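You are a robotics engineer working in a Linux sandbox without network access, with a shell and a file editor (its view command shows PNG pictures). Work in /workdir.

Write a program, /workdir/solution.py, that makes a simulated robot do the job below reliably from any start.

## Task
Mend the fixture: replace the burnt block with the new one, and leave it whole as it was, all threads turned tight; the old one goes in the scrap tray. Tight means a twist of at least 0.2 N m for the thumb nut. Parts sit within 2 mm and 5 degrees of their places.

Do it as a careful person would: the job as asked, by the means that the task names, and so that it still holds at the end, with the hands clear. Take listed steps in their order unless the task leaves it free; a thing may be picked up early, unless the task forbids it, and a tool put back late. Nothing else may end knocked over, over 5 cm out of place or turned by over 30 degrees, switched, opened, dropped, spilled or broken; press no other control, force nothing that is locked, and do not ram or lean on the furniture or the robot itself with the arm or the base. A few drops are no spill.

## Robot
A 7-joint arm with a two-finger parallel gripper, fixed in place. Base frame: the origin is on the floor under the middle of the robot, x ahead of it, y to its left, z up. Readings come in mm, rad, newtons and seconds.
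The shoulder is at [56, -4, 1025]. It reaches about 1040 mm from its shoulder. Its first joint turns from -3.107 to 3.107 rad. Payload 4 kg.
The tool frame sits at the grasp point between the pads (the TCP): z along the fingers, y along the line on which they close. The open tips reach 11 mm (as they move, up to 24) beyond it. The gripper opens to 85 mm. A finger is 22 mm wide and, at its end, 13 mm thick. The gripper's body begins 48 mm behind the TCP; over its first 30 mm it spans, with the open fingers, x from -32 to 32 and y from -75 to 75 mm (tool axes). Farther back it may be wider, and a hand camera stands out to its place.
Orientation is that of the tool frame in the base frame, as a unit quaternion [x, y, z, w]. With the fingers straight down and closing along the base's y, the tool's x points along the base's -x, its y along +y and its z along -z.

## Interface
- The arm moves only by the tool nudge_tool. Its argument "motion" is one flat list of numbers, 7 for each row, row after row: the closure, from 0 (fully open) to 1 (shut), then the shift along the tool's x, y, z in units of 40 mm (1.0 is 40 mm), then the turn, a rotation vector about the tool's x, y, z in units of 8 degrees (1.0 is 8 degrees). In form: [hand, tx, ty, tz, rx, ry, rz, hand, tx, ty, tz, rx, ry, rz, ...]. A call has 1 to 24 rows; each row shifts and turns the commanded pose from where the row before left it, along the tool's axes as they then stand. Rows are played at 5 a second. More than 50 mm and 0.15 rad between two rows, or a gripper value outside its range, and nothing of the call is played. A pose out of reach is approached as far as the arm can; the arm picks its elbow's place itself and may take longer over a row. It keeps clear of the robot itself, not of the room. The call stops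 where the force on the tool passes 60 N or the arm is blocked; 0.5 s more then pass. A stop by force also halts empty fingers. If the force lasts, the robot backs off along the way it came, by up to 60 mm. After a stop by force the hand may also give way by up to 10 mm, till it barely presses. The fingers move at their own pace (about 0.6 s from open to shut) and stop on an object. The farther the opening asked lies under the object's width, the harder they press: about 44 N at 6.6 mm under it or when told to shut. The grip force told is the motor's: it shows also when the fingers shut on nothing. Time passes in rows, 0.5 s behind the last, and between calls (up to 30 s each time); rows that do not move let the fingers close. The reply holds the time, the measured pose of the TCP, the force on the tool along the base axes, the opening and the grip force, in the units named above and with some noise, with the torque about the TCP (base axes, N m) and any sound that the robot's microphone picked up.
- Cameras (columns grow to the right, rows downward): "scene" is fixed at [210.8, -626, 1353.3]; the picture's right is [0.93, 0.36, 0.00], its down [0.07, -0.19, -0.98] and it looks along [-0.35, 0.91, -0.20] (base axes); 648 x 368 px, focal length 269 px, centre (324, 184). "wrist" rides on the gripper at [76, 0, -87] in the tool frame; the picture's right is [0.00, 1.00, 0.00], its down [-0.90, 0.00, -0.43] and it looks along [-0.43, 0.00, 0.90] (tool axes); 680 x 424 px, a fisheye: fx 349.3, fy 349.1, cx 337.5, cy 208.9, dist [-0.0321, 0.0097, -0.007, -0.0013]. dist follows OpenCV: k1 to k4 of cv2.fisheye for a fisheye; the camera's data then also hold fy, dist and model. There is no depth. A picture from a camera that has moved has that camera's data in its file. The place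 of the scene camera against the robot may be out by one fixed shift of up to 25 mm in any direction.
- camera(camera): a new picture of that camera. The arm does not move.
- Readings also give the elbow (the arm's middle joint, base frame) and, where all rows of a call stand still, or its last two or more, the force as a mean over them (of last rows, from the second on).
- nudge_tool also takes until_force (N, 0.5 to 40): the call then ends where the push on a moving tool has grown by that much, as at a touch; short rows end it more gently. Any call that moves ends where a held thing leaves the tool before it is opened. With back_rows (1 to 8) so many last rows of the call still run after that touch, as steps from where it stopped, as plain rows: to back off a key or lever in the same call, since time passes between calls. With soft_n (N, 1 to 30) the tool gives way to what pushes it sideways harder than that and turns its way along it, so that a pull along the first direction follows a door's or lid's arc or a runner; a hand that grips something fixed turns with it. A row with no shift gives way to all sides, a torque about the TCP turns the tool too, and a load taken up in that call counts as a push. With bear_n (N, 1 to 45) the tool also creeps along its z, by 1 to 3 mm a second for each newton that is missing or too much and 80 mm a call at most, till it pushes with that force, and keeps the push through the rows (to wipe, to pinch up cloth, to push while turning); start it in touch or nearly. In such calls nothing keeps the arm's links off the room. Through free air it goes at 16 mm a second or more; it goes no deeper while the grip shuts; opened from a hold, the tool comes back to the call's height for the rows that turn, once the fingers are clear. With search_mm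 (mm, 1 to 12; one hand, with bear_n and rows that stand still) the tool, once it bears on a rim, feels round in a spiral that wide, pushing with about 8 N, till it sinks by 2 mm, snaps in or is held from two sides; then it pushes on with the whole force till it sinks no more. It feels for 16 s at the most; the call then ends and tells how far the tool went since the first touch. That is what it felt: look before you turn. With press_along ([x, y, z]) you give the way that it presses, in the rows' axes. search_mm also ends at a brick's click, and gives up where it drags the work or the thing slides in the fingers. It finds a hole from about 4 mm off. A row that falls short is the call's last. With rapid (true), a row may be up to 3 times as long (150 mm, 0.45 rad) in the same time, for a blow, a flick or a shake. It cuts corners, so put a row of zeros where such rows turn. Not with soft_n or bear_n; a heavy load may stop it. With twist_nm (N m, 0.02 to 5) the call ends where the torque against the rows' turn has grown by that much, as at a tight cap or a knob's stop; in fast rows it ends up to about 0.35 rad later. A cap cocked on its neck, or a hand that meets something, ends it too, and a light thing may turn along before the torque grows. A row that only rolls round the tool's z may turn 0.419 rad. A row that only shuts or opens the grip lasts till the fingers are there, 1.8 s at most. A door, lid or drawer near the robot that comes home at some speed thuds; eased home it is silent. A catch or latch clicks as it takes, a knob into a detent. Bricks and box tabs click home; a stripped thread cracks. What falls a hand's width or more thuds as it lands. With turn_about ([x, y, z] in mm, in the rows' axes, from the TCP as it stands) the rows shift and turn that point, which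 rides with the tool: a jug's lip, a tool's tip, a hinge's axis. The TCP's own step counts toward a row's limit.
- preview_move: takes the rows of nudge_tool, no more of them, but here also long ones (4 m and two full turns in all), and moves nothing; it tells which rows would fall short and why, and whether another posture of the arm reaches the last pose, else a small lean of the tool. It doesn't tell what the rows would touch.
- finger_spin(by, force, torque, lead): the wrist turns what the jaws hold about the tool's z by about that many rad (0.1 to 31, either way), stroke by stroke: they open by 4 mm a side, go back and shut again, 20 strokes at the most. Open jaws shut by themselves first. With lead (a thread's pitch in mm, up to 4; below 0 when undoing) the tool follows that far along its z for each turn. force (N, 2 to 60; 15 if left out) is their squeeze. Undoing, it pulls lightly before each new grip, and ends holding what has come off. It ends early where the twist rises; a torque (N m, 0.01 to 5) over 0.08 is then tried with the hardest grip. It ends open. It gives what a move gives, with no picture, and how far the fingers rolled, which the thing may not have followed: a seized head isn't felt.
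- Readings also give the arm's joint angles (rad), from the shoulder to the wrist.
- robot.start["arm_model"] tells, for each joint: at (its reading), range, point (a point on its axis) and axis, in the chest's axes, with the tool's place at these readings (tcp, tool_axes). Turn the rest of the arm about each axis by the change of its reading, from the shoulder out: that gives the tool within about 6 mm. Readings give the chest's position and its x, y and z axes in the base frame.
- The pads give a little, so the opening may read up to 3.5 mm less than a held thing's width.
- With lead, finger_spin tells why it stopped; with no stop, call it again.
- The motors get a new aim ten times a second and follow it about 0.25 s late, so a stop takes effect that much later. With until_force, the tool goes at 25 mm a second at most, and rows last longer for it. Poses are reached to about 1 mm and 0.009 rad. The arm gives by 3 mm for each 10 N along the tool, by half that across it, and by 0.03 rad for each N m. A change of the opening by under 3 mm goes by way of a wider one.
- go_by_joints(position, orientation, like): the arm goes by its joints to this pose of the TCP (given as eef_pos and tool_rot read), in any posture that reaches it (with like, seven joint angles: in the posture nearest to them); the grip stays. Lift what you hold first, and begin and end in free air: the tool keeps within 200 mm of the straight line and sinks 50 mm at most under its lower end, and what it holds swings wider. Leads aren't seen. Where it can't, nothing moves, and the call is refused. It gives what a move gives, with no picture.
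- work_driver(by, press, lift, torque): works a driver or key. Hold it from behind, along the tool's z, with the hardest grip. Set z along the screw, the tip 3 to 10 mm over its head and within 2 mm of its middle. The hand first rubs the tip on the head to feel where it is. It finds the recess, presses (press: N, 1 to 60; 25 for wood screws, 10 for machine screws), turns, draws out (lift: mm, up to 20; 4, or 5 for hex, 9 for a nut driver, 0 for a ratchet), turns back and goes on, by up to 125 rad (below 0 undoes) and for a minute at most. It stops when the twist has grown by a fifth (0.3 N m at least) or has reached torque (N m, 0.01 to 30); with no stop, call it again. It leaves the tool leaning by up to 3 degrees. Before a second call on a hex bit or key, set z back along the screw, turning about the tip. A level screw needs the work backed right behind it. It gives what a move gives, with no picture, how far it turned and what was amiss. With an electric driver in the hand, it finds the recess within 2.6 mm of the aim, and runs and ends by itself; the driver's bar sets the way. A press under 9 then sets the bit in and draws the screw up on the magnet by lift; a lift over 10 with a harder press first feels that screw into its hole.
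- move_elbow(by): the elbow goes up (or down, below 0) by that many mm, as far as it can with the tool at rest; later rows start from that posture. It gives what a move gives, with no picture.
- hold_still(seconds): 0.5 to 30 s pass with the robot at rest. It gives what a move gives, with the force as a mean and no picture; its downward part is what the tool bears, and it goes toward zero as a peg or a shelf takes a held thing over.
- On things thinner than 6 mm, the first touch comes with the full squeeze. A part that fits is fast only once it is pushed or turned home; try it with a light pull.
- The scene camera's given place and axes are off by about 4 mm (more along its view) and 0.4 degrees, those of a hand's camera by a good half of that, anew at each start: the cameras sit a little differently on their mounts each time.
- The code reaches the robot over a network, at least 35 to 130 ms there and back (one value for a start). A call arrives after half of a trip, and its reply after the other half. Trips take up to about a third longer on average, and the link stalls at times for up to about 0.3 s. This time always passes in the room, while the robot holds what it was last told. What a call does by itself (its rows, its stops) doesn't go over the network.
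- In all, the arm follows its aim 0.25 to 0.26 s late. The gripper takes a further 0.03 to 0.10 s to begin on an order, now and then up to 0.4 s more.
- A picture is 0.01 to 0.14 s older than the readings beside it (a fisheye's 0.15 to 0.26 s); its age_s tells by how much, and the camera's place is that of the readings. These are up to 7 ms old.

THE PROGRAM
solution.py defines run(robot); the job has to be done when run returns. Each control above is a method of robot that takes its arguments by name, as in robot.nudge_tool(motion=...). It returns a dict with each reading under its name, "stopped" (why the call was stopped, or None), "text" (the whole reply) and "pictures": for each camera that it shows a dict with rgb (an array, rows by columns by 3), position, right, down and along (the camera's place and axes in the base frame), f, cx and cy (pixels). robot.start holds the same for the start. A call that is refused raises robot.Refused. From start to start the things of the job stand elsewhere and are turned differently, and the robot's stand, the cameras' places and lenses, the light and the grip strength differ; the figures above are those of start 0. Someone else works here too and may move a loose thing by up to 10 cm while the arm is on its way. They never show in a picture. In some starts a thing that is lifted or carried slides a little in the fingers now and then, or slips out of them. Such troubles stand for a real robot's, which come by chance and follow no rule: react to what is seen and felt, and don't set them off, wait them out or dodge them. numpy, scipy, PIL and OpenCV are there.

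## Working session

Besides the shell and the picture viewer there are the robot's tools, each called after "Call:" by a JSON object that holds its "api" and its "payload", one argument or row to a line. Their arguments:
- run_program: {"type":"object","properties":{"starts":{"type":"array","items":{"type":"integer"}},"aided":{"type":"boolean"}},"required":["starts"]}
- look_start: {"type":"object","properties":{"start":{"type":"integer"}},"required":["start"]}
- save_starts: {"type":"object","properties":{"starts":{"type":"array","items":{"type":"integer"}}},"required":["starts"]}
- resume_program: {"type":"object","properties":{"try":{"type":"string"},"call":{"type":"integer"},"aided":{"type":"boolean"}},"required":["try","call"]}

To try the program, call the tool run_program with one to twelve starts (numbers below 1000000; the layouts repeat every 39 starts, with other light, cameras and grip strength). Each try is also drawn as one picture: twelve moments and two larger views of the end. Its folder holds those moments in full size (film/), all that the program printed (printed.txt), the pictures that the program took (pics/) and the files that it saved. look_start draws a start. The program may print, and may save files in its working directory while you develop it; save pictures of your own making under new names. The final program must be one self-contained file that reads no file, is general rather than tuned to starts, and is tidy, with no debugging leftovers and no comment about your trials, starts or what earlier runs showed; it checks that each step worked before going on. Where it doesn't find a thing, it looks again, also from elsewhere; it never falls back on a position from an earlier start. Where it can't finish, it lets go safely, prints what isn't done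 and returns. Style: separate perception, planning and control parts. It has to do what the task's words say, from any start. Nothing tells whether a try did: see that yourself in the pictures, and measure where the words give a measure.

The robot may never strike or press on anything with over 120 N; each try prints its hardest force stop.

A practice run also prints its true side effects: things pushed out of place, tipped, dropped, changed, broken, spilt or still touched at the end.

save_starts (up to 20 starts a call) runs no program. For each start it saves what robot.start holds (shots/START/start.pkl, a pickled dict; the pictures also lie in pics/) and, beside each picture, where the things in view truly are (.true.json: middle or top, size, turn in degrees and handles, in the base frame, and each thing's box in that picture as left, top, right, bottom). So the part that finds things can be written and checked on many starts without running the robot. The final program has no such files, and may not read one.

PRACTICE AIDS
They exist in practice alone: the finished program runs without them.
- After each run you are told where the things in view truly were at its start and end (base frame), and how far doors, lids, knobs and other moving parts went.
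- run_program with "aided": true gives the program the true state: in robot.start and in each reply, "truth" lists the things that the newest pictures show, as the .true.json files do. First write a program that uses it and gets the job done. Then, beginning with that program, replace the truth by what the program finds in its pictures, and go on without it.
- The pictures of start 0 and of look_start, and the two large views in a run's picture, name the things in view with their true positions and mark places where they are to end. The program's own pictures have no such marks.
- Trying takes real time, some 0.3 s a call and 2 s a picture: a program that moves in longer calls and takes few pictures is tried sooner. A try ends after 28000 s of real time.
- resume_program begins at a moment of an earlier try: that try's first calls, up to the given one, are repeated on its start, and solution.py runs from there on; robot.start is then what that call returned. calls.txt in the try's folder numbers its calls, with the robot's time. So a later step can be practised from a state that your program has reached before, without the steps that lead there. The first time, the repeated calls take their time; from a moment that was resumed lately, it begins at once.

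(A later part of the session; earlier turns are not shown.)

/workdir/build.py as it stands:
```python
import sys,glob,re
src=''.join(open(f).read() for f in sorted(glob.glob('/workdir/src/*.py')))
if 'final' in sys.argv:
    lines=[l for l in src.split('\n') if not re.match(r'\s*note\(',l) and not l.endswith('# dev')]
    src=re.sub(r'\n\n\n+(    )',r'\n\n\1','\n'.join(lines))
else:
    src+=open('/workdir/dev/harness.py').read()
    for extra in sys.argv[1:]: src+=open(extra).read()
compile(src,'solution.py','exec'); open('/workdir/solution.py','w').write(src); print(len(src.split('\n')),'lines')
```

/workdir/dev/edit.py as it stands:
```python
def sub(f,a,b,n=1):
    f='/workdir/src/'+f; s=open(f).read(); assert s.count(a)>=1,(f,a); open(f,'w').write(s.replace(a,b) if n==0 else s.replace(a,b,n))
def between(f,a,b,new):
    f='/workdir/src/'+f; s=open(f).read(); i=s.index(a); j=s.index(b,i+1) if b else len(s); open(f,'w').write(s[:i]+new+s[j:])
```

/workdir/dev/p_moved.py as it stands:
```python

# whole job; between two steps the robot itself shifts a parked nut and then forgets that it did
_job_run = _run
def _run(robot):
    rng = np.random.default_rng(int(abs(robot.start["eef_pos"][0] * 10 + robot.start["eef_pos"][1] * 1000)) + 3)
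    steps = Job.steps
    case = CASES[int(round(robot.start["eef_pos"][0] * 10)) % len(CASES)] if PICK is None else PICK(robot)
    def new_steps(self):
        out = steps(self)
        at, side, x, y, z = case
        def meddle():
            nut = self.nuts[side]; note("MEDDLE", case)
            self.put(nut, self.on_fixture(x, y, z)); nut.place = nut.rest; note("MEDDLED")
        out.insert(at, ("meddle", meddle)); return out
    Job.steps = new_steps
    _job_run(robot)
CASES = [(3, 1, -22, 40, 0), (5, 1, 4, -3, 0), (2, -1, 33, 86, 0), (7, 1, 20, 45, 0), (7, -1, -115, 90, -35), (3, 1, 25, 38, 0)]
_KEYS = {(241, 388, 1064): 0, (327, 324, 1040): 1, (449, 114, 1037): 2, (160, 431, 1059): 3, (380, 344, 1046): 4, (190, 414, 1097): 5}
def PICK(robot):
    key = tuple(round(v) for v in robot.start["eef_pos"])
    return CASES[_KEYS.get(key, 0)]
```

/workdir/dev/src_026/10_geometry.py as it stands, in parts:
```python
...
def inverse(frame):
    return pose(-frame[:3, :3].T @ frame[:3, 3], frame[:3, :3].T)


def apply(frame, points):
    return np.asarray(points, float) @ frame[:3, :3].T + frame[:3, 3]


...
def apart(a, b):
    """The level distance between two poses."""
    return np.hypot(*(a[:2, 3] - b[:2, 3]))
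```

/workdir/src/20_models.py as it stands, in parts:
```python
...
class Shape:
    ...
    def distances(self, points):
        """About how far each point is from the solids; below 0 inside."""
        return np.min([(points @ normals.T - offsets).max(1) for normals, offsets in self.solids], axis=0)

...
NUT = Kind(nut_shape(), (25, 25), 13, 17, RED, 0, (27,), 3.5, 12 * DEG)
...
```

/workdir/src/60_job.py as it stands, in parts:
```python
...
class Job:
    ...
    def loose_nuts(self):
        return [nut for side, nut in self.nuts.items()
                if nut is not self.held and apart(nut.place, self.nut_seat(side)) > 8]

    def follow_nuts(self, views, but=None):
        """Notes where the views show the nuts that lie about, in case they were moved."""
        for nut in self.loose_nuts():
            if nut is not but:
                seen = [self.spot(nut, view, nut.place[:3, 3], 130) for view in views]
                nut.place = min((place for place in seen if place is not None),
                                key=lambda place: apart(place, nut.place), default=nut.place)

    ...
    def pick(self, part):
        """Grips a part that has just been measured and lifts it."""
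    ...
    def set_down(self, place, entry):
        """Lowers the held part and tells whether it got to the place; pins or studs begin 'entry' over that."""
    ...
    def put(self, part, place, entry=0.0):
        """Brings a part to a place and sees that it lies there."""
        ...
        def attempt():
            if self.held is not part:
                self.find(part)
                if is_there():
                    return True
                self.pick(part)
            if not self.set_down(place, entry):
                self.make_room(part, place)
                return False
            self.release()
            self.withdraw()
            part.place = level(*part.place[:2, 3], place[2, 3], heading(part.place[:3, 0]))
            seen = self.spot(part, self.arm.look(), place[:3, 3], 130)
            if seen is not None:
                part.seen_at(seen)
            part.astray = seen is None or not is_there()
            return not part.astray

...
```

```bash
cd /workdir && sed -n '/MEDDLE /,$p' runs/029_start48/notes.txt | grep -vE "\] (grip|hover) " | cut -c1-210 | head -220
```

```text
[186] MEDDLE (3, 1, -22, 40, 0)
[189] spot right thumb nut as expected 0.92 (36.9,90.4,0.2 yaw -89.9 tilt 0.0 ends 0)
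[197] pick right thumb nut (36.6,90.4,26.7 yaw 88.4 tilt 179.7 ends 0) 26.90 38.40
[207] lowered (-21.6,40.3,5.1 yaw -80.2 tilt 0.5 ends 0) [-1.0, 0.3, 0.8]
[212] spot right thumb nut as expected 0.91 (-22.4,39.2,0.2 yaw -80.2 tilt 0.0 ends 0)
[212] MEDDLED
[212] STEP take off the clamp plate 365.10
[216] spot clamp plate as expected 0.90 (0.4,-0.0,6.0 yaw 0.2 tilt 0.1 ends 0)
[218] MISHAP the fingers met something beside the clamp plate t: 372.2 | eef_pos: [278.8, 461.6, 822.8] | tool_rot: [0.379, 0.926, 0.001, 0.0] | wrist_force: [-0.1, 0.0, 0.8] | moment: [0.01, 0.0, 0.0] | finger
[233] spot left thumb nut as expected 0.93 (-36.3,91.0,0.2 yaw -80.1 tilt 0.0 ends 0)
[233] spot left thumb nut as expected 0.89 (-36.1,90.9,0.2 yaw -80.1 tilt 0.0 ends 0)
[233] spot left thumb nut as expected 0.94 (-36.1,90.7,0.2 yaw -80.1 tilt 0.0 ends 0)
[233] spot left thumb nut as expected 0.93 (-36.1,90.9,0.2 yaw -80.1 tilt 0.0 ends 0)
[233] spot right thumb nut [(0.3, '(29.4,91.1,-0.0 yaw -0.0 tilt 0.0 ends -0)'), (0.92, '(-22.5,39.7,0.1 yaw 45.0 tilt 0.0 ends -0)')]
[233] spot right thumb nut [(0.1, '(36.4,91.2,-0.0 yaw 0.0 tilt 0.0 ends 0)'), (0.9, '(-22.4,39.5,0.1 yaw 45.0 tilt 0.0 ends 0)')]
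[233] spot right thumb nut [(0.06, '(36.3,87.7,-0.0 yaw 0.0 tilt 0.0 ends -0)'), (0.89, '(-22.6,39.4,-0.0 yaw 45.0 tilt 0.0 ends 0)')]
[233] spot right thumb nut [(0.08, '(35.3,89.1,-0.0 yaw -0.0 tilt 0.0 ends 0)'), (0.92, '(-22.6,39.6,0.0 yaw 45.0 tilt 0.0 ends -0)')]
[233] examined clamp plate (0.4,-0.0,6.0 yaw 0.2 tilt 0.1 ends 0) (0.1,-0.3,6.4 yaw -179.9 tilt 0.6 ends -0) 0.84
[233] pinches 6.7x 8.2x 8.4x 7.1x 6.2x 6.6x 9.3x 11.5x 5.1x 7.0x
[233] pinches 0.2x 0.9x 0.3x 1.2x 7.3x 1.2x 0.9x 7.6x 7.9x 6.5x
[233] pinches -7.7 -7.6 -7.7 -7.3 -7.5 -7.1 -7.2 -7.6 -7.7 -7.5
[233] pinch (3.4,-0.1,30.2 yaw -179.9 tilt 179.4 ends 0) 44.00 -7.66
[241] pinched (3.1,-0.0,30.0 yaw 179.8 tilt 179.6 ends -0) 35.80 41.20 [1.2, 0.2, 0.1]
[241] lay out (3.0,50.1,30.7 yaw 179.7 tilt 180.0 ends -0) (0.0,50.0,7.1 yaw 0.0 tilt 0.2 ends 0)
[246] laid (-0.4,49.9,17.3 yaw 0.1 tilt 0.3 ends 0) [0.6, 0.3, 0.6]
[248] MISHAP the clamp plate had to be laid out first t: 435.6 | eef_pos: [313.9, 495.5, 866.0] | tool_rot: [0.384, 0.923, 0.0, 0.001] | wrist_force: [0.1, -0.4, -0.2] | moment: [-0.02, -0.01, 0.0] | finger_gap
[262] spot left thumb nut as expected 0.85 (-36.1,94.8,0.2 yaw -80.1 tilt 0.0 ends 0)
[262] spot left thumb nut as expected 0.88 (-36.3,94.7,0.2 yaw -80.1 tilt 0.0 ends 0)
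[262] spot left thumb nut as expected 0.94 (-36.1,94.5,0.1 yaw -80.1 tilt 0.1 ends 0)
[262] spot left thumb nut as expected 0.87 (-36.3,94.6,0.2 yaw -80.1 tilt 0.1 ends 0)
[262] spot right thumb nut [(0.39, '(-22.9,42.6,0.1 yaw 45.0 tilt 0.0 ends -0)'), (0.43, '(-19.7,43.1,-0.0 yaw 45.0 tilt 0.0 ends 0)')]
[262] spot right thumb nut [(0.0, '(-22.5,39.7,0.1 yaw 45.0 tilt 0.0 ends -0)'), (0.0, '(-20.4,38.3,0.0 yaw 45.0 tilt 0.0 ends -0)')]
[262] spot right thumb nut [(0.0, '(-22.5,39.7,0.1 yaw 45.0 tilt 0.0 ends -0)'), (0.0, '(-25.7,37.2,0.0 yaw 45.0 tilt 0.0 ends -0)')]
[262] spot right thumb nut [(0.53, '(-21.0,42.4,0.1 yaw 45.0 tilt 0.0 ends -0)'), (0.46, '(-22.1,42.1,-0.0 yaw 45.0 tilt 0.0 ends -0)')]
[262] examined clamp plate (-0.4,49.9,17.3 yaw 0.1 tilt 0.3 ends 0) (-0.0,60.3,9.5 yaw 177.7 tilt 30.9 ends -0) 0.76
[262] pinches -0.7 2.8x 1.8x 1.0x 8.5x 10.6x 1.0x 10.5x 10.1x 9.8x
[262] pinches -6.3 -6.2 -6.0 -6.3 -6.3 -5.7 -5.8 -5.8 -6.2 -6.3
[262] pinches -4.5 -4.4 -2.0 -4.4 -3.9 -4.2 -3.6 -3.8 -2.6 -2.8
[262] pinch (6.9,59.0,39.1 yaw 163.8 tilt 141.4 ends 27) 12.47 -6.31
[275] pinched (6.6,58.9,40.0 yaw 163.7 tilt 141.3 ends 27) 8.30 9.20 [0.3, -0.6, 0.2]
[275] lay out (4.6,35.6,41.8 yaw -180.0 tilt 155.0 ends 25) (0.3,49.6,14.3 yaw -0.0 tilt 7.7 ends 5)
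[281] laid (1.6,50.8,15.9 yaw 0.1 tilt 7.8 ends 5) [0.1, -0.1, 0.5]
[283] MISHAP the clamp plate had to be laid out first t: 511.8 | eef_pos: [318.6, 471.7, 865.4] | tool_rot: [0.373, 0.902, 0.082, -0.199] | wrist_force: [0.1, -0.6, -0.5] | moment: [-0.02, -0.01, 0.01] | finger
[299] spot left thumb nut as expected 0.88 (-36.2,95.3,0.2 yaw -80.1 tilt 0.1 ends 0)
[299] spot left thumb nut as expected 0.86 (-36.0,95.3,0.1 yaw -80.1 tilt 0.1 ends 0)
[299] spot left thumb nut as expected 0.89 (-36.1,95.2,0.2 yaw -80.1 tilt 0.1 ends 0)
[299] spot left thumb nut as expected 0.90 (-36.2,95.2,0.2 yaw -80.1 tilt 0.1 ends 0)
[299] spot right thumb nut [(0.45, '(-20.8,41.0,0.1 yaw 45.0 tilt 0.0 ends -0)'), (0.46, '(-20.8,41.1,-0.0 yaw 45.0 tilt 0.0 ends -0)')]
[299] spot right thumb nut [(0.0, '(-22.5,39.7,0.1 yaw 45.0 tilt 0.0 ends -0)'), (0.24, '(-25.1,30.9,-0.0 yaw 45.0 tilt 0.0 ends 0)')]
[299] spot right thumb nut [(0.0, '(-22.5,39.7,0.1 yaw 45.0 tilt 0.0 ends -0)'), (0.24, '(-28.8,30.6,0.0 yaw 45.0 tilt 0.0 ends 0)')]
[299] spot right thumb nut [(0.62, '(-24.9,39.3,0.1 yaw 45.0 tilt 0.0 ends -0)'), (0.59, '(-25.3,39.5,-0.0 yaw 45.0 tilt 0.0 ends -0)')]
[299] examined clamp plate (1.6,50.8,15.9 yaw 0.1 tilt 7.8 ends 5) (0.5,61.9,8.4 yaw 0.1 tilt 26.8 ends 0) 0.81
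[299] pinches -2.0 -1.8 -1.9 -0.7x -1.0 -1.2 0.8 8.9x 8.9x -2.5
[299] pinches -6.0 -5.8 -5.7 -6.0 -6.2 -6.4 -6.3 -6.0 -6.0 -6.1
[299] pinches -5.6 -5.4 -5.2 -5.1 -3.0 -5.7 -3.0 -5.2 -5.1 -0.1
[299] pinch (9.1,58.3,36.8 yaw 165.9 tilt 139.5 ends 33) 12.52 -6.38
[310] pinched (8.9,58.7,36.3 yaw 165.9 tilt 139.5 ends 33) 8.60 30.10 [-0.1, 0.3, 0.4]
[310] lay out (6.4,36.6,40.1 yaw -179.8 tilt 150.0 ends 30) (0.4,49.6,14.5 yaw -0.0 tilt 8.0 ends 5)
[312] STOPPED stopped in row 3: the held thing left the tool; the commanded pose is now the measured one
[313] MISHAP the part left the fingers t: 569.7 | eef_pos: [325.1, 497.0, 871.0] | tool_rot: [0.408, 0.845, -0.043, -0.343] | wrist_force: [0.3, -0.3, 0.7] | mean force: [0.22, -0.04, 0.05] | moment: [0.02, 0.0
[328] spot left thumb nut [(0.0, '(-36.1,95.2,0.2 yaw -80.1 tilt 0.1 ends 0)'), (0.0, '(-36.1,104.4,0.0 yaw 45.0 tilt 0.0 ends -0)')]
[328] spot left thumb nut [(0.28, '(-34.8,97.9,0.2 yaw -80.1 tilt 0.1 ends 0)'), (0.95, '(-35.2,102.7,-0.0 yaw 45.0 tilt 0.0 ends 0)')]
[328] spot left thumb nut [(0.21, '(-38.6,93.1,0.2 yaw -80.1 tilt 0.1 ends 0)'), (0.95, '(-35.2,102.7,0.0 yaw 45.0 tilt 0.0 ends 0)')]
[328] spot left thumb nut as expected 1.00 (-35.3,102.9,0.2 yaw -80.1 tilt 0.1 ends 0)
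[328] spot right thumb nut [(0.2, '(-23.9,39.9,0.1 yaw 45.0 tilt 0.0 ends 0)'), (0.87, '(-22.9,27.5,-0.1 yaw 45.0 tilt 0.0 ends 0)')]
[328] spot right thumb nut [(0.0, '(-24.9,39.3,0.1 yaw 45.0 tilt 0.0 ends -0)'), (0.0, '(-21.7,26.2,0.0 yaw 45.0 tilt 0.0 ends -0)')]
[328] spot right thumb nut [(0.0, '(-24.9,39.3,0.1 yaw 45.0 tilt 0.0 ends -0)'), (0.0, '(-22.7,27.3,0.0 yaw 45.0 tilt 0.0 ends -0)')]
[328] spot right thumb nut [(0.21, '(-24.2,39.6,0.1 yaw 45.0 tilt 0.0 ends -0)'), (0.87, '(-22.9,27.5,0.0 yaw 45.0 tilt 0.0 ends -0)')]
[328] examined clamp plate (0.4,62.2,58.1 yaw -0.0 tilt 26.5 ends -0) (1.6,67.1,5.9 yaw -2.3 tilt 16.3 ends 1) 0.77
[328] pinches -3.4 -3.3 -3.9 -3.4 -3.0 -3.3 -2.2 -3.2 -1.8 -3.5
[328] pinches -6.5 -6.4 -6.2 -6.6 -6.1 -6.3 -6.6 -6.5 -6.5 -6.4
[328] pinches -6.9 -7.0 -6.9 -5.4 -6.8 -6.9 -5.1 -4.3 -4.4 -6.8
[328] pinch (4.6,68.4,26.6 yaw 177.5 tilt 178.4 ends 0) 44.68 -6.96
[340] pinched (5.0,68.4,27.1 yaw 177.5 tilt 178.5 ends 0) 36.80 41.30 [0.8, -0.9, -0.1]
[340] lay out (1.8,46.9,35.9 yaw 179.9 tilt 168.8 ends -5) (0.4,49.7,14.6 yaw -0.0 tilt 7.6 ends 6)
[345] laid (-0.6,50.7,18.7 yaw -0.2 tilt 7.4 ends 6) [-1.3, -0.7, 0.0]
[347] MISHAP the clamp plate had to be laid out first t: 635.1 | eef_pos: [304.3, 491.5, 864.0] | tool_rot: [0.379, 0.92, 0.062, 0.077] | wrist_force: [0.1, -0.1, -0.6] | moment: [0.02, 0.01, 0.01] | finger_gap
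[362] spot left thumb nut as expected 0.87 (-35.6,103.3,0.1 yaw 45.0 tilt 0.0 ends 0)
[362] spot left thumb nut as expected 0.86 (-35.3,103.3,0.1 yaw 45.0 tilt 0.0 ends 0)
[362] spot left thumb nut as expected 0.95 (-35.2,103.0,0.0 yaw 45.0 tilt 0.0 ends 0)
[362] spot left thumb nut as expected 0.88 (-35.6,103.1,0.1 yaw 45.0 tilt 0.0 ends 0)
[362] spot right thumb nut [(0.2, '(-21.2,26.1,-0.1 yaw 45.0 tilt 0.0 ends 0)'), (0.58, '(-20.4,39.8,-0.0 yaw 45.0 tilt 0.0 ends 0)')]
[362] spot right thumb nut [(0.39, '(-24.1,28.8,-0.1 yaw 45.0 tilt 0.0 ends 0)'), (0.0, '(-20.8,36.7,0.0 yaw 45.0 tilt 0.0 ends -0)')]
[362] spot right thumb nut [(0.46, '(-22.9,26.4,-0.0 yaw 45.0 tilt 0.0 ends 0)'), (0.0, '(-22.9,36.7,0.0 yaw 45.0 tilt 0.0 ends -0)')]
[362] spot right thumb nut [(0.35, '(-21.3,30.3,-0.0 yaw 45.0 tilt 0.0 ends 0)'), (0.61, '(-24.6,40.3,-0.0 yaw 45.0 tilt 0.0 ends 0)')]
[362] examined clamp plate (-0.6,50.7,18.7 yaw -0.2 tilt 7.4 ends 6) (-1.3,70.5,4.9 yaw 0.4 tilt 15.1 ends -0) 0.76
[362] pinches -2.9x -2.9 -3.2 -2.9 -4.4 -3.2 -5.0 -2.9 -2.5x -2.7
[362] pinches -6.5 -6.3 -6.4 -6.4 -6.4 -6.3 -6.4 -6.6 -6.4 -6.4
[362] pinches -6.0 -6.3 -4.2 -4.4 -3.1 -5.0 -3.7 -6.1 -2.5 -4.3
[362] pinch (5.9,64.1,34.2 yaw -6.3 tilt 151.5 ends -24) 11.80 -6.64
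[375] pinched (6.1,64.0,34.4 yaw -6.5 tilt 151.4 ends -23) 8.20 10.90 [0.5, -0.5, -0.6]
[375] lay out (5.6,35.9,38.8 yaw -0.1 tilt 160.0 ends -20) (0.3,50.0,11.6 yaw 0.0 tilt 4.3 ends 4)
[377] STOPPED stopped in row 3: the held thing left the tool; the commanded pose is now the measured one
[378] MISHAP the part left the fingers t: 696.7 | eef_pos: [326.7, 502.4, 873.0] | tool_rot: [0.885, -0.395, -0.243, 0.04] | wrist_force: [0.8, -0.3, 1.2] | mean force: [-0.15, 0.04, 0.09] | moment: [0.02, -0.0
[392] spot left thumb nut [(0.0, '(-35.2,103.0,0.0 yaw 45.0 tilt 0.0 ends 0)'), (0.35, '(-30.0,19.2,0.1 yaw 45.0 tilt 0.0 ends -0)'), (0.0, '(-35.2,103.7,0.0 yaw 45.0 tilt 0.0 ends -0)')]
[392] spot left thumb nut as expected 0.95 (-35.3,103.1,0.1 yaw 45.0 tilt 0.0 ends 0)
[392] spot left thumb nut as expected 0.87 (-35.2,103.2,0.1 yaw 45.0 tilt 0.0 ends 0)
[392] spot left thumb nut [(0.0, '(-35.2,103.0,0.0 yaw 45.0 tilt 0.0 ends 0)'), (0.0, '(-35.2,103.7,0.0 yaw 45.0 tilt 0.0 ends -0)'), (0.46, '(-28.1,18.4,0.0 yaw 45.0 tilt 0.0 ends 0)')]
[392] spot right thumb nut [(0.15, '(-24.7,39.2,0.0 yaw 45.0 tilt 0.0 ends 0)'), (0.37, '(-30.1,19.0,0.0 yaw 45.0 tilt 0.0 ends -0)')]
[392] spot right thumb nut [(0.0, '(-20.4,39.8,-0.0 yaw 45.0 tilt 0.0 ends 0)'), (0.0, '(-29.9,16.1,0.0 yaw 45.0 tilt 0.0 ends -0)')]
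[392] spot right thumb nut [(0.0, '(-20.4,39.8,-0.0 yaw 45.0 tilt 0.0 ends 0)'), (0.51, '(-28.7,18.9,0.0 yaw 45.0 tilt 0.0 ends 0)')]
[392] spot right thumb nut [(0.1, '(-23.4,39.0,0.0 yaw 45.0 tilt 0.0 ends 0)'), (0.46, '(-28.2,18.3,0.0 yaw 45.0 tilt 0.0 ends 0)')]
[392] examined clamp plate (-1.2,70.2,58.5 yaw 0.2 tilt 14.9 ends -0) (7.0,66.9,5.8 yaw 0.1 tilt 18.0 ends 0) 0.80
[392] pinches -1.9 -1.7 -2.8 -3.6 -2.2 -3.4 -3.5 -3.0 -1.4x -0.9
[392] pinches -6.5 -6.2 -6.3 -6.5 -6.3 -6.6 -6.7 -6.5 -6.4 -6.5
[392] pinches -6.3 -6.5 -6.5 -6.1 -4.8 -3.2 -4.4 -3.9 -5.4 -6.1
[392] pinch (12.8,61.7,34.7 yaw 171.3 tilt 148.3 ends 25) 11.80 -6.66
[401] pinched (13.1,61.7,34.7 yaw 171.2 tilt 148.2 ends 25) 8.50 11.80 [0.3, 0.1, 0.1]
[401] lay out (3.6,36.0,40.3 yaw -180.0 tilt 160.0 ends 20) (0.4,50.0,13.9 yaw -0.0 tilt 6.5 ends 7)
[407] laid (1.0,49.7,11.6 yaw 0.0 tilt 6.5 ends 7) [0.6, 0.2, -0.6]
[409] MISHAP the clamp plate had to be laid out first t: 763.6 | eef_pos: [314.9, 474.9, 861.1] | tool_rot: [0.378, 0.91, 0.065, -0.16] | wrist_force: [0.6, -0.5, -0.2] | moment: [-0.01, 0.0, 0.01] | finger_gap
[426] spot left thumb nut as expected 0.91 (-35.6,103.4,0.1 yaw 45.0 tilt 0.1 ends 0)
[426] spot left thumb nut as expected 0.92 (-35.3,103.5,0.1 yaw 45.0 tilt 0.1 ends 0)
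[426] spot left thumb nut as expected 0.93 (-35.4,103.1,0.1 yaw 45.0 tilt 0.1 ends 0)
[426] spot left thumb nut as expected 0.95 (-35.6,103.2,0.1 yaw 45.0 tilt 0.1 ends 0)
[426] spot right thumb nut [(0.18, '(-19.8,43.8,0.0 yaw 45.0 tilt 0.0 ends -0)'), (0.39, '(-31.8,20.4,0.0 yaw 45.0 tilt 0.0 ends -0)')]
[426] spot right thumb nut [(0.18, '(-20.9,35.4,0.0 yaw 45.0 tilt 0.0 ends 0)'), (0.43, '(-30.4,18.1,0.1 yaw 45.0 tilt 0.0 ends -0)')]
[426] spot right thumb nut [(0.15, '(-21.2,35.8,0.0 yaw 45.0 tilt 0.0 ends 0)'), (0.37, '(-31.4,17.8,0.0 yaw 45.0 tilt 0.0 ends -0)')]
[426] spot right thumb nut [(0.18, '(-18.8,44.3,0.0 yaw 45.0 tilt 0.0 ends 0)'), (0.45, '(-32.8,19.1,0.0 yaw 45.0 tilt 0.0 ends -0)')]
[426] examined clamp plate (1.0,49.7,11.6 yaw 0.0 tilt 6.5 ends 7) (0.0,49.2,7.3 yaw 0.4 tilt 0.3 ends 0) 0.75
[426] STEP put the burnt block in the scrap tray 782.40
[430] spot burnt block as expected 0.84 (0.2,-0.4,0.0 yaw 0.4 tilt 0.0 ends -0)
[434] pick burnt block (-0.1,0.1,31.9 yaw 0.5 tilt 179.7 ends 0) 17.80 40.70
[439] tray (265.2,67.2,-35.0 yaw -172.5 tilt 0.0 ends 0)
[447] lowered (265.4,66.9,-31.2 yaw -28.7 tilt 0.4 ends 0) [-0.3, 0.4, -0.4]
[452] tray (267.3,67.9,-35.0 yaw -172.5 tilt 0.0 ends 0)
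[452] in the tray 1059.35
[452] STEP put the new block on its pins 816.80
[456] spot new block [(0.11, '(149.8,-4.0,-35.0 yaw 71.4 tilt 0.0 ends -0)'), (0.93, '(166.8,45.0,-35.1 yaw 71.2 tilt 0.0 ends -0)')]
[460] spot new block as expected 0.94 (166.8,44.8,-35.1 yaw 71.3 tilt 0.0 ends -0)
[469] pick new block (167.4,44.5,-4.3 yaw 71.4 tilt 180.0 ends -0) 18.10 39.90
[480] lowered (0.3,-0.1,-0.2 yaw 179.9 tilt 0.1 ends 0) [0.1, -0.8, 0.8]
[484] spot new block as expected 0.89 (0.1,-0.1,-0.1 yaw 179.8 tilt 0.0 ends 0)
[484] STEP put the clamp plate back 853.70
[488] spot clamp plate as expected 0.93 (0.1,50.1,7.3 yaw -0.6 tilt 0.3 ends 0)
[493] pick clamp plate (0.4,49.7,25.4 yaw 179.3 tilt 179.7 ends 0) 36.20 42.80
[511] lowered (-0.1,-0.9,27.0 yaw -0.0 tilt 0.2 ends -0) [0.6, -0.2, 0.2]
[512] KEYS {'the tool went since the first touch': [1.6, -0.7, -9.8]}
[512] STOPPED stopped in row 2: it sank and bears again, or is held from two sides; the commanded pose is now the measured one
[512] felt (0.8,0.7,16.9 yaw 0.1 tilt 0.7 ends -0) [-0.2, -0.8, 1.0]
[515] lowered (1.1,0.8,16.5 yaw 0.1 tilt 0.6 ends -0) [-0.1, 0.6, 0.4]
[515] NO ROOM clamp plate
[525] lowered (-0.3,49.2,7.7 yaw -0.2 tilt 0.2 ends 0) [0.3, -0.4, -0.1]
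[534] spot left thumb nut as expected 0.96 (-35.1,102.9,0.1 yaw 45.0 tilt 0.1 ends 0)
[534] spot left thumb nut as expected 0.98 (-35.4,103.1,0.2 yaw 45.0 tilt 0.1 ends 0)
[534] spot right thumb nut [(0.17, '(-23.3,43.1,-0.0 yaw 45.0 tilt 0.0 ends 0)'), (0.9, '(-32.1,17.4,0.0 yaw 45.0 tilt 0.0 ends 0)')]
[534] spot right thumb nut [(0.19, '(-16.1,38.9,-0.0 yaw 45.0 tilt 0.0 ends 0)'), (0.94, '(-32.4,17.3,-0.0 yaw 45.0 tilt 0.0 ends -0)')]
[538] spot right thumb nut as expected 0.93 (-32.3,17.4,0.1 yaw 45.0 tilt 0.0 ends 0)
[538] pinches -5.7 -5.7 -5.4 -5.6 1.5x 2.3x -6.0 -4.8 -5.7 5.1x
[538] pinch (-32.2,14.4,34.0 yaw 92.4 tilt 145.6 ends 34) 34.83 -5.97
[548] pinched (-32.2,14.5,34.1 yaw 92.4 tilt 145.8 ends 34) 26.70 40.80 [0.0, 0.4, 0.1]
[548] lay out (36.2,91.0,35.2 yaw 77.8 tilt 155.0 ends 25) (35.7,88.5,1.1 yaw 30.0 tilt 9.2 ends -6)
[554] laid (36.2,88.2,1.3 yaw 29.9 tilt 9.2 ends -6) [0.3, 0.3, 0.6]
[556] MISHAP the right thumb nut had to be laid out first t: 964.1 | eef_pos: [353.9, 491.8, 856.0] | tool_rot: [0.937, 0.275, 0.208, -0.06] | wrist_force: [-1.0, -0.3, 0.7] | moment: [0.01, 0.0, -0.02] | finge
[573] spot left thumb nut as expected 0.93 (-35.1,102.9,0.2 yaw 45.0 tilt 0.1 ends 0)
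[573] spot left thumb nut as expected 0.92 (-35.1,103.3,0.2 yaw 45.0 tilt 0.1 ends 0)
[573] spot left thumb nut as expected 0.83 (-35.2,103.3,0.1 yaw 45.0 tilt 0.1 ends 0)
[573] spot left thumb nut as expected 0.97 (-35.3,103.0,0.2 yaw 45.0 tilt 0.1 ends 0)
[573] examined right thumb nut (36.2,88.2,1.3 yaw 29.9 tilt 9.2 ends -6) (36.5,87.5,0.1 yaw 62.9 tilt 1.3 ends -0) 0.87
[585] spot left thumb nut as expected 0.89 (-35.3,103.0,0.2 yaw 45.0 tilt 0.1 ends 0)
[585] spot left thumb nut as expected 0.89 (-35.3,103.4,0.2 yaw 45.0 tilt 0.1 ends 0)
[585] spot left thumb nut as expected 0.91 (-35.4,103.0,0.2 yaw 45.0 tilt 0.1 ends 0)
[585] spot left thumb nut as expected 0.91 (-35.1,102.9,0.2 yaw 45.0 tilt 0.1 ends 0)
[585] spot right thumb nut as expected 0.86 (36.5,87.6,0.1 yaw 32.9 tilt 1.3 ends 1)
[585] spot right thumb nut as expected 0.90 (36.5,87.8,0.2 yaw 32.9 tilt 1.3 ends 1)
[585] spot right thumb nut as expected 0.81 (36.4,87.5,0.2 yaw 32.9 tilt 1.3 ends 1)
[585] spot right thumb nut as expected 0.95 (36.6,87.4,0.2 yaw 32.9 tilt 1.3 ends 1)
[585] examined clamp plate (-0.3,49.2,7.7 yaw -0.2 tilt 0.2 ends 0) (-0.6,49.3,7.2 yaw -0.1 tilt 0.5 ends 0) 0.78
[593] pick clamp plate (-0.6,49.4,25.0 yaw -0.0 tilt 179.6 ends 0) 36.10 40.90
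[608] lowered (0.7,-0.5,5.8 yaw -0.2 tilt 0.4 ends 0) [0.1, -0.5, -0.3]
[612] spot clamp plate as expected 0.87 (0.3,-0.3,5.9 yaw -0.2 tilt 0.1 ends -0)
[612] STEP screw on the left thumb nut 1036.00
[616] spot left thumb nut as expected 0.88 (-35.2,103.1,0.4 yaw 45.0 tilt 0.1 ends 0)
[619] pick left thumb nut (-36.4,102.6,28.3 yaw 124.5 tilt 179.8 ends 0) 27.20 42.60
[622] STOPPED stopped in row 5: the held thing left the tool; the commanded pose is now the measured one
[622] MISHAP the part left the fingers t: 1049.8 | eef_pos: [245.8, 493.6, 851.5] | tool_rot: [0.74, 0.673, 0.003, -0.002] | wrist_force: [-0.4, 0.1, 0.5] | moment: [-0.02, 0.0, -0.06] | finger_gap: 15.8 | grip
[638] spot right thumb nut [(0.0, '(36.4,87.5,0.2 yaw 32.9 tilt 1.3 ends 1)'), (0.0, '(36.4,88.2,-0.0 yaw 45.0 tilt 0.0 ends -0)'), (0.47, '(-31.4,51.0,0.0 yaw 45.0 tilt 0.0 ends 0)')]
[638] spot right thumb nut [(0.0, '(36.4,87.5,0.2 yaw 32.9 tilt 1.3 ends 1)'), (0.44, '(-28.6,54.3,0.0 yaw 45.0 tilt 0.0 ends 0)'), (0.06, '(33.5,94.0,0.0 yaw 45.0 tilt 0.0 ends -0)')]
[638] spot right thumb nut as expected 0.87 (36.3,87.6,0.2 yaw 32.9 tilt 1.3 ends 1)
[638] spot right thumb nut as expected 0.92 (36.4,87.6,0.2 yaw 32.9 tilt 1.3 ends 1)
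[638] examined left thumb nut (-44.7,0.2,38.6 yaw 50.1 tilt 0.1 ends 0) (-38.1,-0.1,3.2 yaw 13.0 tilt 95.7 ends -65) 0.00
[638] examined left thumb nut (-31.0,52.9,0.0 yaw 45.0 tilt 0.0 ends -0) (-34.1,45.5,6.9 yaw -95.4 tilt 49.4 ends 47) 0.73
[638] pinches -8.0 -7.6 -7.9 -7.9 -8.0 -8.0 -8.0 -7.7 -7.8 -7.6
[638] pinch (-30.8,52.1,33.5 yaw 63.9 tilt 179.5 ends 0) 34.72 -7.97
[645] pinched (-30.4,52.3,32.7 yaw 64.0 tilt 179.7 ends 0) 26.90 40.40 [-0.2, -0.1, -0.2]
[645] lay out (-38.6,78.0,26.1 yaw 76.6 tilt 140.0 ends 40) (-36.4,88.4,1.3 yaw 60.0 tilt 9.7 ends -9)
[650] laid (-36.8,88.8,2.0 yaw 59.9 tilt 9.9 ends -10) [-0.7, -0.2, 0.1]
[652] MISHAP the left thumb nut had to be laid out first t: 1103.6 | eef_pos: [283.3, 531.2, 842.3] | tool_rot: [0.905, 0.255, 0.327, -0.094] | wrist_force: [-0.1, -1.0, 0.5] | moment: [-0.02, 0.03, -0.05] | fi
[670] spot right thumb nut as expected 0.92 (36.5,87.5,0.2 yaw 32.9 tilt 1.3 ends 1)
[670] spot right thumb nut as expected 0.92 (36.5,87.6,0.3 yaw 32.9 tilt 1.3 ends 1)
[670] spot right thumb nut as expected 0.95 (36.6,87.5,0.3 yaw 32.9 tilt 1.3 ends 1)
[670] spot right thumb nut as expected 0.95 (36.4,87.4,0.2 yaw 32.9 tilt 1.3 ends 1)
[670] examined left thumb nut (-36.8,88.8,2.0 yaw 59.9 tilt 9.9 ends -10) (-36.5,88.1,0.2 yaw -140.8 tilt 1.4 ends 0) 0.88
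[678] pick left thumb nut (-36.8,88.3,26.9 yaw 110.3 tilt 179.7 ends 0) 26.50 37.90
[687] lowered (-45.7,0.2,19.9 yaw 60.1 tilt 0.4 ends 0) [2.1, -0.1, -1.6]
[691] spot left thumb nut as expected 0.86 (-45.8,0.4,20.3 yaw 60.1 tilt 0.0 ends -0)
[695] turn -270 False (-44.8,-0.0,47.0 yaw -20.9 tilt 179.9 ends -0) [-1.3, -3.2, 2.5] [0.09, 0.01, 0.02] 43.10
[699] turn -270 False (-44.7,0.0,45.9 yaw -20.7 tilt 179.7 ends -0) [-0.2, -3.5, 2.5] [0.1, -0.05, 0.02] 43.10
[703] turn -270 False (-45.9,0.5,44.6 yaw -20.9 tilt 179.8 ends -0) [2.4, -1.8, 1.9] [0.12, -0.1, 0.02] 42.90
[707] turn -270 False (-44.8,0.2,43.9 yaw -21.1 tilt 180.0 ends -0) [3.9, -4.2, 1.8] [0.03, -0.08, 0.05] 42.60
[712] turn -270 False (-45.5,0.3,43.5 yaw -20.7 tilt 179.9 ends 0) [0.0, -1.2, 0.6] [0.1, 0.05, -0.03] 42.90
[717] turn -270 False (-45.0,0.3,42.4 yaw -20.7 tilt 179.7 ends 0) [2.3, -0.3, 1.1] [-0.02, 0.06, -0.05] 43.00
[720] turn -271 False (-45.5,0.6,41.8 yaw -20.9 tilt 179.8 ends 0) [-0.5, -0.5, 1.5] [0.09, 0.09, -0.05] 42.50
[724] turn -270 False (-45.0,0.4,40.6 yaw -20.5 tilt 180.0 ends -0) [3.2, -1.2, 1.4] [0.09, 0.09, 0.09] 43.10
[728] turn -11 True (-45.5,0.1,41.1 yaw -121.7 tilt 179.9 ends 0) [1.1, -0.1, -0.9] [-0.1, -0.11, -0.17] 42.90
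[729] STEP screw on the right thumb nut 1254.10
[734] spot right thumb nut as expected 0.93 (36.6,87.9,0.4 yaw 32.9 tilt 1.3 ends 1)
[740] pick right thumb nut (36.3,88.3,27.5 yaw 88.7 tilt 179.6 ends -0) 26.30 37.00
[742] MISHAP the part left the fingers t: 1270.1 | eef_pos: [364.5, 498.3, 847.6] | tool_rot: [0.928, 0.372, -0.002, 0.004] | wrist_force: [-0.2, 0.0, -0.6] | moment: [-0.01, 0.0, 0.02] | finger_gap: 26.3 | gri
[751] lowered (46.2,0.1,20.4 yaw 29.8 tilt 0.4 ends -0) [-0.3, 0.6, -0.5]
[755] spot right thumb nut as expected 0.88 (46.4,0.2,20.3 yaw 29.8 tilt 0.0 ends 0)
[760] turn -270 False (47.0,-0.2,46.5 yaw -30.6 tilt 179.7 ends -0) [0.8, -0.8, 4.1] [-0.02, 0.02, 0.0] 42.60
[767] turn -270 False (47.3,-0.4,45.5 yaw -30.4 tilt 179.5 ends -0) [0.2, -3.7, 2.8] [0.04, -0.01, 0.01] 43.00
[771] turn -270 False (47.2,-0.2,44.4 yaw -30.4 tilt 179.9 ends -0) [0.6, -2.1, 2.0] [-0.03, 0.04, -0.02] 43.00
[775] turn -270 False (46.9,-0.1,43.9 yaw -30.4 tilt 179.9 ends -0) [2.5, -3.2, 0.1] [0.04, 0.04, 0.04] 43.00
[778] turn -270 False (46.8,-0.0,42.7 yaw -30.4 tilt 179.8 ends -0) [1.8, -1.7, 0.1] [0.18, -0.09, 0.01] 43.00
[782] turn -271 False (46.6,0.3,42.6 yaw -30.6 tilt 179.8 ends -0) [2.5, -2.6, 0.8] [0.17, -0.07, 0.02] 43.10
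[786] turn -271 False (47.0,0.1,41.8 yaw -30.7 tilt 179.7 ends -0) [1.8, -2.3, 1.3] [0.12, -0.05, -0.01] 42.70
[793] turn -270 False (46.5,0.1,41.3 yaw -30.2 tilt 179.7 ends 0) [0.7, -4.2, -0.3] [0.1, 0.03, 0.09] 42.70
[797] turn -23 True (46.2,0.3,41.4 yaw -142.6 tilt 179.5 ends 0) [-0.1, 0.7, 1.5] [-0.05, -0.01, -0.2] 43.00
```

```bash
cd /workdir && python3 - <<'E'
import sys; sys.path.insert(0,'dev')
from edit import *
sub('60_job.py','''        for nut in self.loose_nuts():
            close = part.kind.shape.distances(apply(inverse(place), nut.place[None, :3, 3])) < 40
            if nut is not part and close and apart(nut.place, nut.rest) > 6:
                self.put(nut, nut.rest)
''','''        self.clear_way(part, place)

    def clear_way(self, part, place):
        """Takes back to its rest any nut that is known to stand where the part may go, unless the part is on it."""
        for nut in self.loose_nuts():
            to_part, *to_goals = (part.kind.shape.distances(apply(inverse(at), nut.place[None, :3, 3]))[0]
                                  for at in (part.place, place, part.rest))
            if nut is not part and apart(nut.place, nut.rest) > 6 and to_part > 14 and min(to_goals) < 40:
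                self.put(nut, nut.rest)
''')
sub('60_job.py','''                    return True
                self.pick(part)
            if not self.set_down(place, entry):''','''                    return True
                if part.kind is not NUT:
                    self.clear_way(part, place)
                self.pick(part)
            if not self.set_down(place, entry):''')
E
python3 build.py dev/p_moved.py; sed -n '/def pinch/,/def lay_out/p' src/60_job.py; grep -l "thumb nut \[(" runs/017*/notes.txt runs/022*/notes.txt; grep -h "spot new block \[(" runs/022*/notes.txt | cut -c1-160 | head -40
```

```text
1756 lines
    def pinch(self, part):
        """Grips a part that leans, has toppled or lies close to something."""
        arm, scene = self.arm, (part.place, self.obstacles(part), self.reach, self.failed_grips)
        way = plan_plate_pinch(*scene) if part is self.plate else plan_pinch(part.kind, *scene)
        if way is None:
            raise Unfinished(f"the {part.name} lies where the fingers cannot grip it")
        note("pinch", self.describe(way.tool), way.opening, way.cost)
        self.failed_grips.append(way.tool)
        arm.ask_gap(way.opening)
        far, near = (way.tool @ pose((0, 0, -back)) for back in (40, 14))
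        arm.travel(self.reach.leaned(far), self.clear_height(), 25)
        if arm.move(near, 4, until_force=6):
            arm.trim(near, 0.5)
            arm.move(way.tool, 2, until_force=6)
        if np.linalg.norm(arm.tool[:3, 3] - way.tool[:3, 3]) > 3:
            raise Stopped(f"the fingers met something beside the {part.name}")
        arm.trim(way.tool, 0.4, 4)
        arm.shut_gently()
        note("pinched", self.describe(arm.tool), arm.gap, arm.reading["grip_force"], arm.reading["wrist_force"])
        if not arm.holds(way.width):
            raise Stopped(f"the {part.name} is not between the fingers")
        self.take(part, inverse(arm.tool) @ way.gripped_place)

    def lay_out(self, part):
runs/017_start55/notes.txt
runs/017_start56/notes.txt
runs/017_start66/notes.txt
runs/017_start69/notes.txt
runs/017_start70/notes.txt
runs/017_start75/notes.txt
runs/022_start110/notes.txt
runs/022_start122/notes.txt
runs/022_start79/notes.txt
runs/022_start80/notes.txt
runs/022_start85/notes.txt
runs/022_start89/notes.txt
[34] spot new block [(0.91, '(133.1,-30.8,-35.0 yaw 173.1 tilt 0.0 ends 0)'), (0.67, '(301.8,232.6,-35.0 yaw 74.7 tilt 0.0 ends 0)')]
[28] spot new block [(0.85, '(-137.9,95.2,-35.0 yaw 130.4 tilt 0.0 ends 0)')]
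[33] spot new block [(0.88, '(123.9,115.8,-35.0 yaw 153.6 tilt 0.0 ends -0)'), (0.47, '(109.8,122.3,-35.0 yaw 154.0 tilt 0.0 ends 0)'), (0.43, '(137.3,109.1,-35
[31] spot new block [(0.97, '(178.5,-10.7,-35.0 yaw -175.5 tilt 0.0 ends -0)')]
[28] spot new block [(0.95, '(127.5,124.4,-35.0 yaw 112.0 tilt 0.0 ends 0)')]
[33] spot new block [(0.99, '(117.6,-44.3,-35.0 yaw -170.2 tilt 0.0 ends -0)')]
[40] spot new block [(0.94, '(198.2,68.0,-35.0 yaw -154.8 tilt 0.0 ends 0)')]
[32] spot new block [(0.95, '(132.4,-23.8,-35.0 yaw -169.6 tilt 0.0 ends -0)')]
[29] spot new block [(0.96, '(171.7,103.3,-35.0 yaw 102.4 tilt 0.0 ends 0)'), (0.49, '(297.3,234.9,-35.0 yaw 66.9 tilt 0.0 ends 0)')]
[32] spot new block [(0.93, '(150.8,133.6,-35.0 yaw 164.1 tilt 0.0 ends 0)'), (0.56, '(304.1,234.8,-35.0 yaw 73.3 tilt 0.0 ends 0)')]
[30] spot new block [(0.97, '(160.5,20.6,-35.0 yaw 62.7 tilt 0.0 ends 0)'), (0.56, '(302.2,235.8,-35.0 yaw 78.9 tilt 0.0 ends 0)')]
[28] spot new block [(0.86, '(161.2,79.9,-35.0 yaw -171.1 tilt 0.0 ends -0)')]
```

Call:
{"api": "run_program", "payload": {
  "starts": [48,75],
  "aided": true
}}

```text
start 48: the program ran to its end; ended at 888 s after 529 calls; force stops 0; side effects: none; picture: runs/030_start48/film.png
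truly, at the start (base frame, mm): new block middle [382.0, 349.0, 763.0], turned -154.0 degrees; clamp plate middle [278.0, 462.0, 795.0], turned -45.0 degrees; thumb nut middle [245.0, 494.0, 807.0], turned -45.0 degrees; thumb nut middle [310.0, 429.0, 807.0], turned -45.0 degrees; burnt block middle [278.0, 462.0, 798.0], turned -45.0 degrees; scrap tray top [514.0, 322.0, 754.0], turned -34.0 degrees; scrap tray middle [514.0, 322.0, 765.0], turned -34.0 degrees
truly, at the end (base frame, mm): new block middle [278.0, 462.0, 798.0], turned 135.0 degrees; clamp plate middle [278.0, 461.0, 795.0], turned -45.0 degrees; thumb nut middle [245.0, 494.0, 807.0], turned 171.0 degrees; thumb nut middle [310.0, 429.0, 807.0], turned -177.0 degrees; burnt block middle [514.0, 321.0, 767.0], turned -74.0 degrees; scrap tray top [514.0, 322.0, 754.0], turned -34.0 degrees; scrap tray middle [514.0, 322.0, 765.0], turned -34.0 degrees; leaflet middle [85.0, 775.0, 883.0], turned -32.0 degrees
The fixture is mended.

start 75: the program ran to its end; ended at 862 s after 492 calls; force stops 0; side effects: none; picture: runs/030_start75/film.png
truly, at the start (base frame, mm): new block middle [248.0, 480.0, 763.0], turned 94.0 degrees; clamp plate middle [136.0, 603.0, 795.0], turned -45.0 degrees; thumb nut middle [104.0, 636.0, 807.0], turned -45.0 degrees; thumb nut middle [169.0, 571.0, 807.0], turned -45.0 degrees; burnt block middle [136.0, 603.0, 798.0], turned -45.0 degrees; scrap tray top [354.0, 545.0, 754.0], turned -48.0 degrees; scrap tray middle [354.0, 545.0, 765.0], turned -48.0 degrees
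truly, at the end (base frame, mm): new block middle [136.0, 603.0, 798.0], turned 135.0 degrees; clamp plate middle [136.0, 602.0, 795.0], turned -45.0 degrees; thumb nut middle [104.0, 636.0, 807.0], turned -164.0 degrees; thumb nut middle [169.0, 571.0, 807.0], turned -169.0 degrees; burnt block middle [353.0, 545.0, 767.0], turned -66.0 degrees; scrap tray top [354.0, 545.0, 754.0], turned -48.0 degrees; scrap tray middle [354.0, 545.0, 765.0], turned -48.0 degrees
The fixture is mended.
```

```bash
cd /workdir && for f in runs/0{17,18,22,23,25,26,27}*/notes.txt; do echo -n "$f: "; sed -n '1,/STEP take off the left/p' $f | grep "spot new block" | python3 -c "
import sys,re
for l in sys.stdin: print([ (a,b,c) for a,b,c in re.findall(r\"\(([\d.]+), '\(([-\d]+)\.\d,([-\d]+)\",l)],end=' ')
print()"; done; grep -h "thumb nut \[(" runs/022*/notes.txt | cut -c1-200
```

```text
runs/017_start47/notes.txt: [('0.87', '151', '132')] 
runs/017_start48/notes.txt: [('0.98', '152', '-5')] 
runs/017_start55/notes.txt: [('0.9', '142', '93')] 
runs/017_start56/notes.txt: [('0.97', '123', '-21')] 
runs/017_start57/notes.txt: [('0.98', '177', '-42')] 
runs/017_start59/notes.txt: [('0.85', '136', '68')] 
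runs/017_start66/notes.txt: [('0.87', '123', '1'), ('0.4', '304', '229')] 
runs/017_start69/notes.txt: [('0.95', '144', '11')] 
runs/017_start70/notes.txt: [('0.89', '133', '-30'), ('0.66', '300', '227')] 
runs/017_start71/notes.txt: [('0.91', '-139', '94')] 
runs/017_start75/notes.txt: [('0.98', '165', '-6')] 
runs/017_start83/notes.txt: [('0.84', '125', '115')] 
runs/018_start47/notes.txt: [('0.85', '151', '133')] [] [('0.0', '151', '132'), ('0.95', '226', '199'), ('0.0', '238', '186'), ('0.0', '241', '204'), ('0.28', '213', '208')] [] [] [] [] [] [] [] [] [] 
runs/018_start48/notes.txt: [('0.95', '152', '-6')] [] [] [] [] [] [] [] [] [] [] 
runs/018_start50/notes.txt: [('0.95', '161', '79')] [] [] [] [] [] [] [] [] [] [] 
runs/018_start66/notes.txt: [('0.89', '124', '1'), ('0.36', '305', '231')] [] [] [] [] [] [] [] [] [] [] 
runs/018_start75/notes.txt: [('0.96', '165', '-7')] [] [] [] [] [] [] [] [] [] [] 
runs/022_start109/notes.txt: [('0.91', '133', '-30'), ('0.67', '301', '232')] 
runs/022_start110/notes.txt: [('0.85', '-137', '95')] 
runs/022_start122/notes.txt: [('0.88', '123', '115'), ('0.47', '109', '122'), ('0.43', '137', '109'), ('0.23', '8', '78')] 
runs/022_start78/notes.txt: [('0.97', '178', '-10')] 
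runs/022_start79/notes.txt: [('0.95', '127', '124')] 
runs/022_start80/notes.txt: [('0.99', '117', '-44')] 
runs/022_start81/notes.txt: [('0.94', '198', '68')] 
runs/022_start84/notes.txt: [('0.95', '132', '-23')] 
runs/022_start85/notes.txt: [('0.96', '171', '103'), ('0.49', '297', '234')] 
runs/022_start86/notes.txt: [('0.93', '150', '133'), ('0.56', '304', '234')] 
runs/022_start88/notes.txt: [('0.97', '160', '20'), ('0.56', '302', '235')] 
runs/022_start89/notes.txt: [('0.86', '161', '79')] 
runs/023_start109/notes.txt: [('0.96', '132', '-30'), ('0.66', '301', '233')] 
runs/023_start85/notes.txt: [('0.92', '172', '103'), ('0.49', '298', '234')] 
runs/025_start47/notes.txt: [('0.87', '151', '132')] 
runs/025_start48/notes.txt: [('0.97', '152', '-6')] 
runs/025_start55/notes.txt: [('0.93', '141', '93')] 
runs/025_start57/notes.txt: [('0.99', '177', '-43')] 
runs/025_start66/notes.txt: [('0.86', '123', '1')] 
runs/025_start71/notes.txt: [('0.92', '-138', '95')] 
runs/025_start75/notes.txt: [('0.98', '164', '-7')] 
runs/025_start83/notes.txt: [('0.85', '125', '115')] 
runs/026_start48/notes.txt: [('0.98', '152', '-5')] 
runs/026_start55/notes.txt: [('0.87', '141', '93'), ('0.36', '304', '233')] 
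runs/026_start57/notes.txt: [('0.96', '177', '-43')] 
runs/026_start59/notes.txt: [('0.88', '136', '69')] 
runs/026_start69/notes.txt: [('0.95', '144', '11'), ('0.44', '303', '233')] 
runs/026_start71/notes.txt: [('0.9', '-138', '94')] 
runs/026_start75/notes.txt: [('0.98', '165', '-7')] 
runs/026_start83/notes.txt: [('0.89', '124', '116'), ('0.66', '303', '235')] 
runs/027_start48/notes.txt: [('0.95', '152', '-6')] 
runs/027_start55/notes.txt: [('0.92', '142', '92'), ('0.3', '307', '230')] 
runs/027_start57/notes.txt: [('0.96', '177', '-43')] 
runs/027_start59/notes.txt: [('0.93', '136', '69')] 
runs/027_start69/notes.txt: [('0.95', '144', '11'), ('0.49', '302', '232')] 
runs/027_start75/notes.txt: [('0.96', '165', '-8')] 
[268] spot left thumb nut [(0.75, '(-35.2,89.5,0.3 yaw -99.9 tilt 0.0 ends 0)'), (0.76, '(-35.2,89.5,0.2 yaw 45.1 tilt 0.0 ends -0)')]
[298] spot left thumb nut [(0.79, '(-46.3,0.1,20.3 yaw -90.1 tilt 0.0 ends 0)'), (0.32, '(-40.5,-11.8,0.0 yaw 45.1 tilt 0.0 ends -0)')]
[341] spot right thumb nut [(0.76, '(34.4,89.8,0.2 yaw -90.1 tilt 0.0 ends 0)'), (0.76, '(34.4,89.8,0.2 yaw 45.1 tilt 0.0 ends -0)')]
[365] spot right thumb nut [(0.79, '(46.1,0.4,20.3 yaw -89.9 tilt 0.0 ends 0)'), (0.27, '(46.9,-12.9,0.0 yaw 45.1 tilt 0.0 ends -0)')]
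[328] spot right thumb nut [(0.79, '(35.6,89.1,0.2 yaw -90.4 tilt 0.0 ends 0)'), (0.79, '(35.6,89.1,0.1 yaw 44.9 tilt 0.0 ends -0)')]
[365] spot right thumb nut [(0.79, '(46.2,0.0,20.3 yaw -89.9 tilt 0.0 ends -0)'), (0.27, '(43.7,-13.1,0.0 yaw 44.9 tilt 0.0 ends -0)')]
[263] spot left thumb nut [(0.78, '(-36.0,90.5,0.3 yaw -99.6 tilt 0.0 ends 0)'), (0.75, '(-35.9,90.5,0.2 yaw 44.9 tilt 0.0 ends -0)')]
[292] spot left thumb nut [(0.64, '(-46.2,0.1,20.3 yaw -90.3 tilt 0.0 ends 0)'), (0.42, '(-37.8,-10.5,0.0 yaw 44.9 tilt 0.0 ends -0)')]
[337] spot right thumb nut [(0.75, '(35.5,90.7,0.2 yaw -89.9 tilt 0.0 ends 0)'), (0.73, '(35.5,90.7,0.1 yaw 44.9 tilt 0.0 ends -0)')]
[356] spot right thumb nut [(0.65, '(46.1,-0.1,20.2 yaw -90.0 tilt 0.0 ends -0)'), (0.38, '(44.2,-13.6,0.0 yaw 44.9 tilt 0.0 ends -0)')]
[261] spot left thumb nut [(0.07, '(-33.9,88.4,0.1 yaw -89.9 tilt 0.0 ends 0)'), (0.7, '(-8.1,80.3,0.1 yaw 45.1 tilt 0.0 ends -0)')]
[265] spot left thumb nut [(0.76, '(-8.3,80.5,0.2 yaw -94.9 tilt 0.0 ends 0)'), (0.75, '(-8.3,80.4,0.1 yaw 45.1 tilt 0.0 ends 0)')]
[346] spot right thumb nut [(0.77, '(46.2,0.2,20.2 yaw -90.0 tilt 0.0 ends -0)'), (0.34, '(44.5,-12.7,0.0 yaw 45.1 tilt 0.0 ends -0)')]
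[271] spot left thumb nut [(0.79, '(-46.3,0.2,20.3 yaw -90.0 tilt 0.0 ends 0)'), (0.34, '(-30.1,-32.1,-35.0 yaw 45.1 tilt 0.0 ends 0)'), (0.38, '(-41.2,-9.2,0.0 yaw 45.1 tilt 0.0 ends -0)')]
[333] spot right thumb nut [(0.8, '(46.1,0.4,20.3 yaw -90.0 tilt 0.0 ends -0)'), (0.32, '(44.6,-12.6,0.0 yaw 45.1 tilt 0.0 ends -0)')]
```

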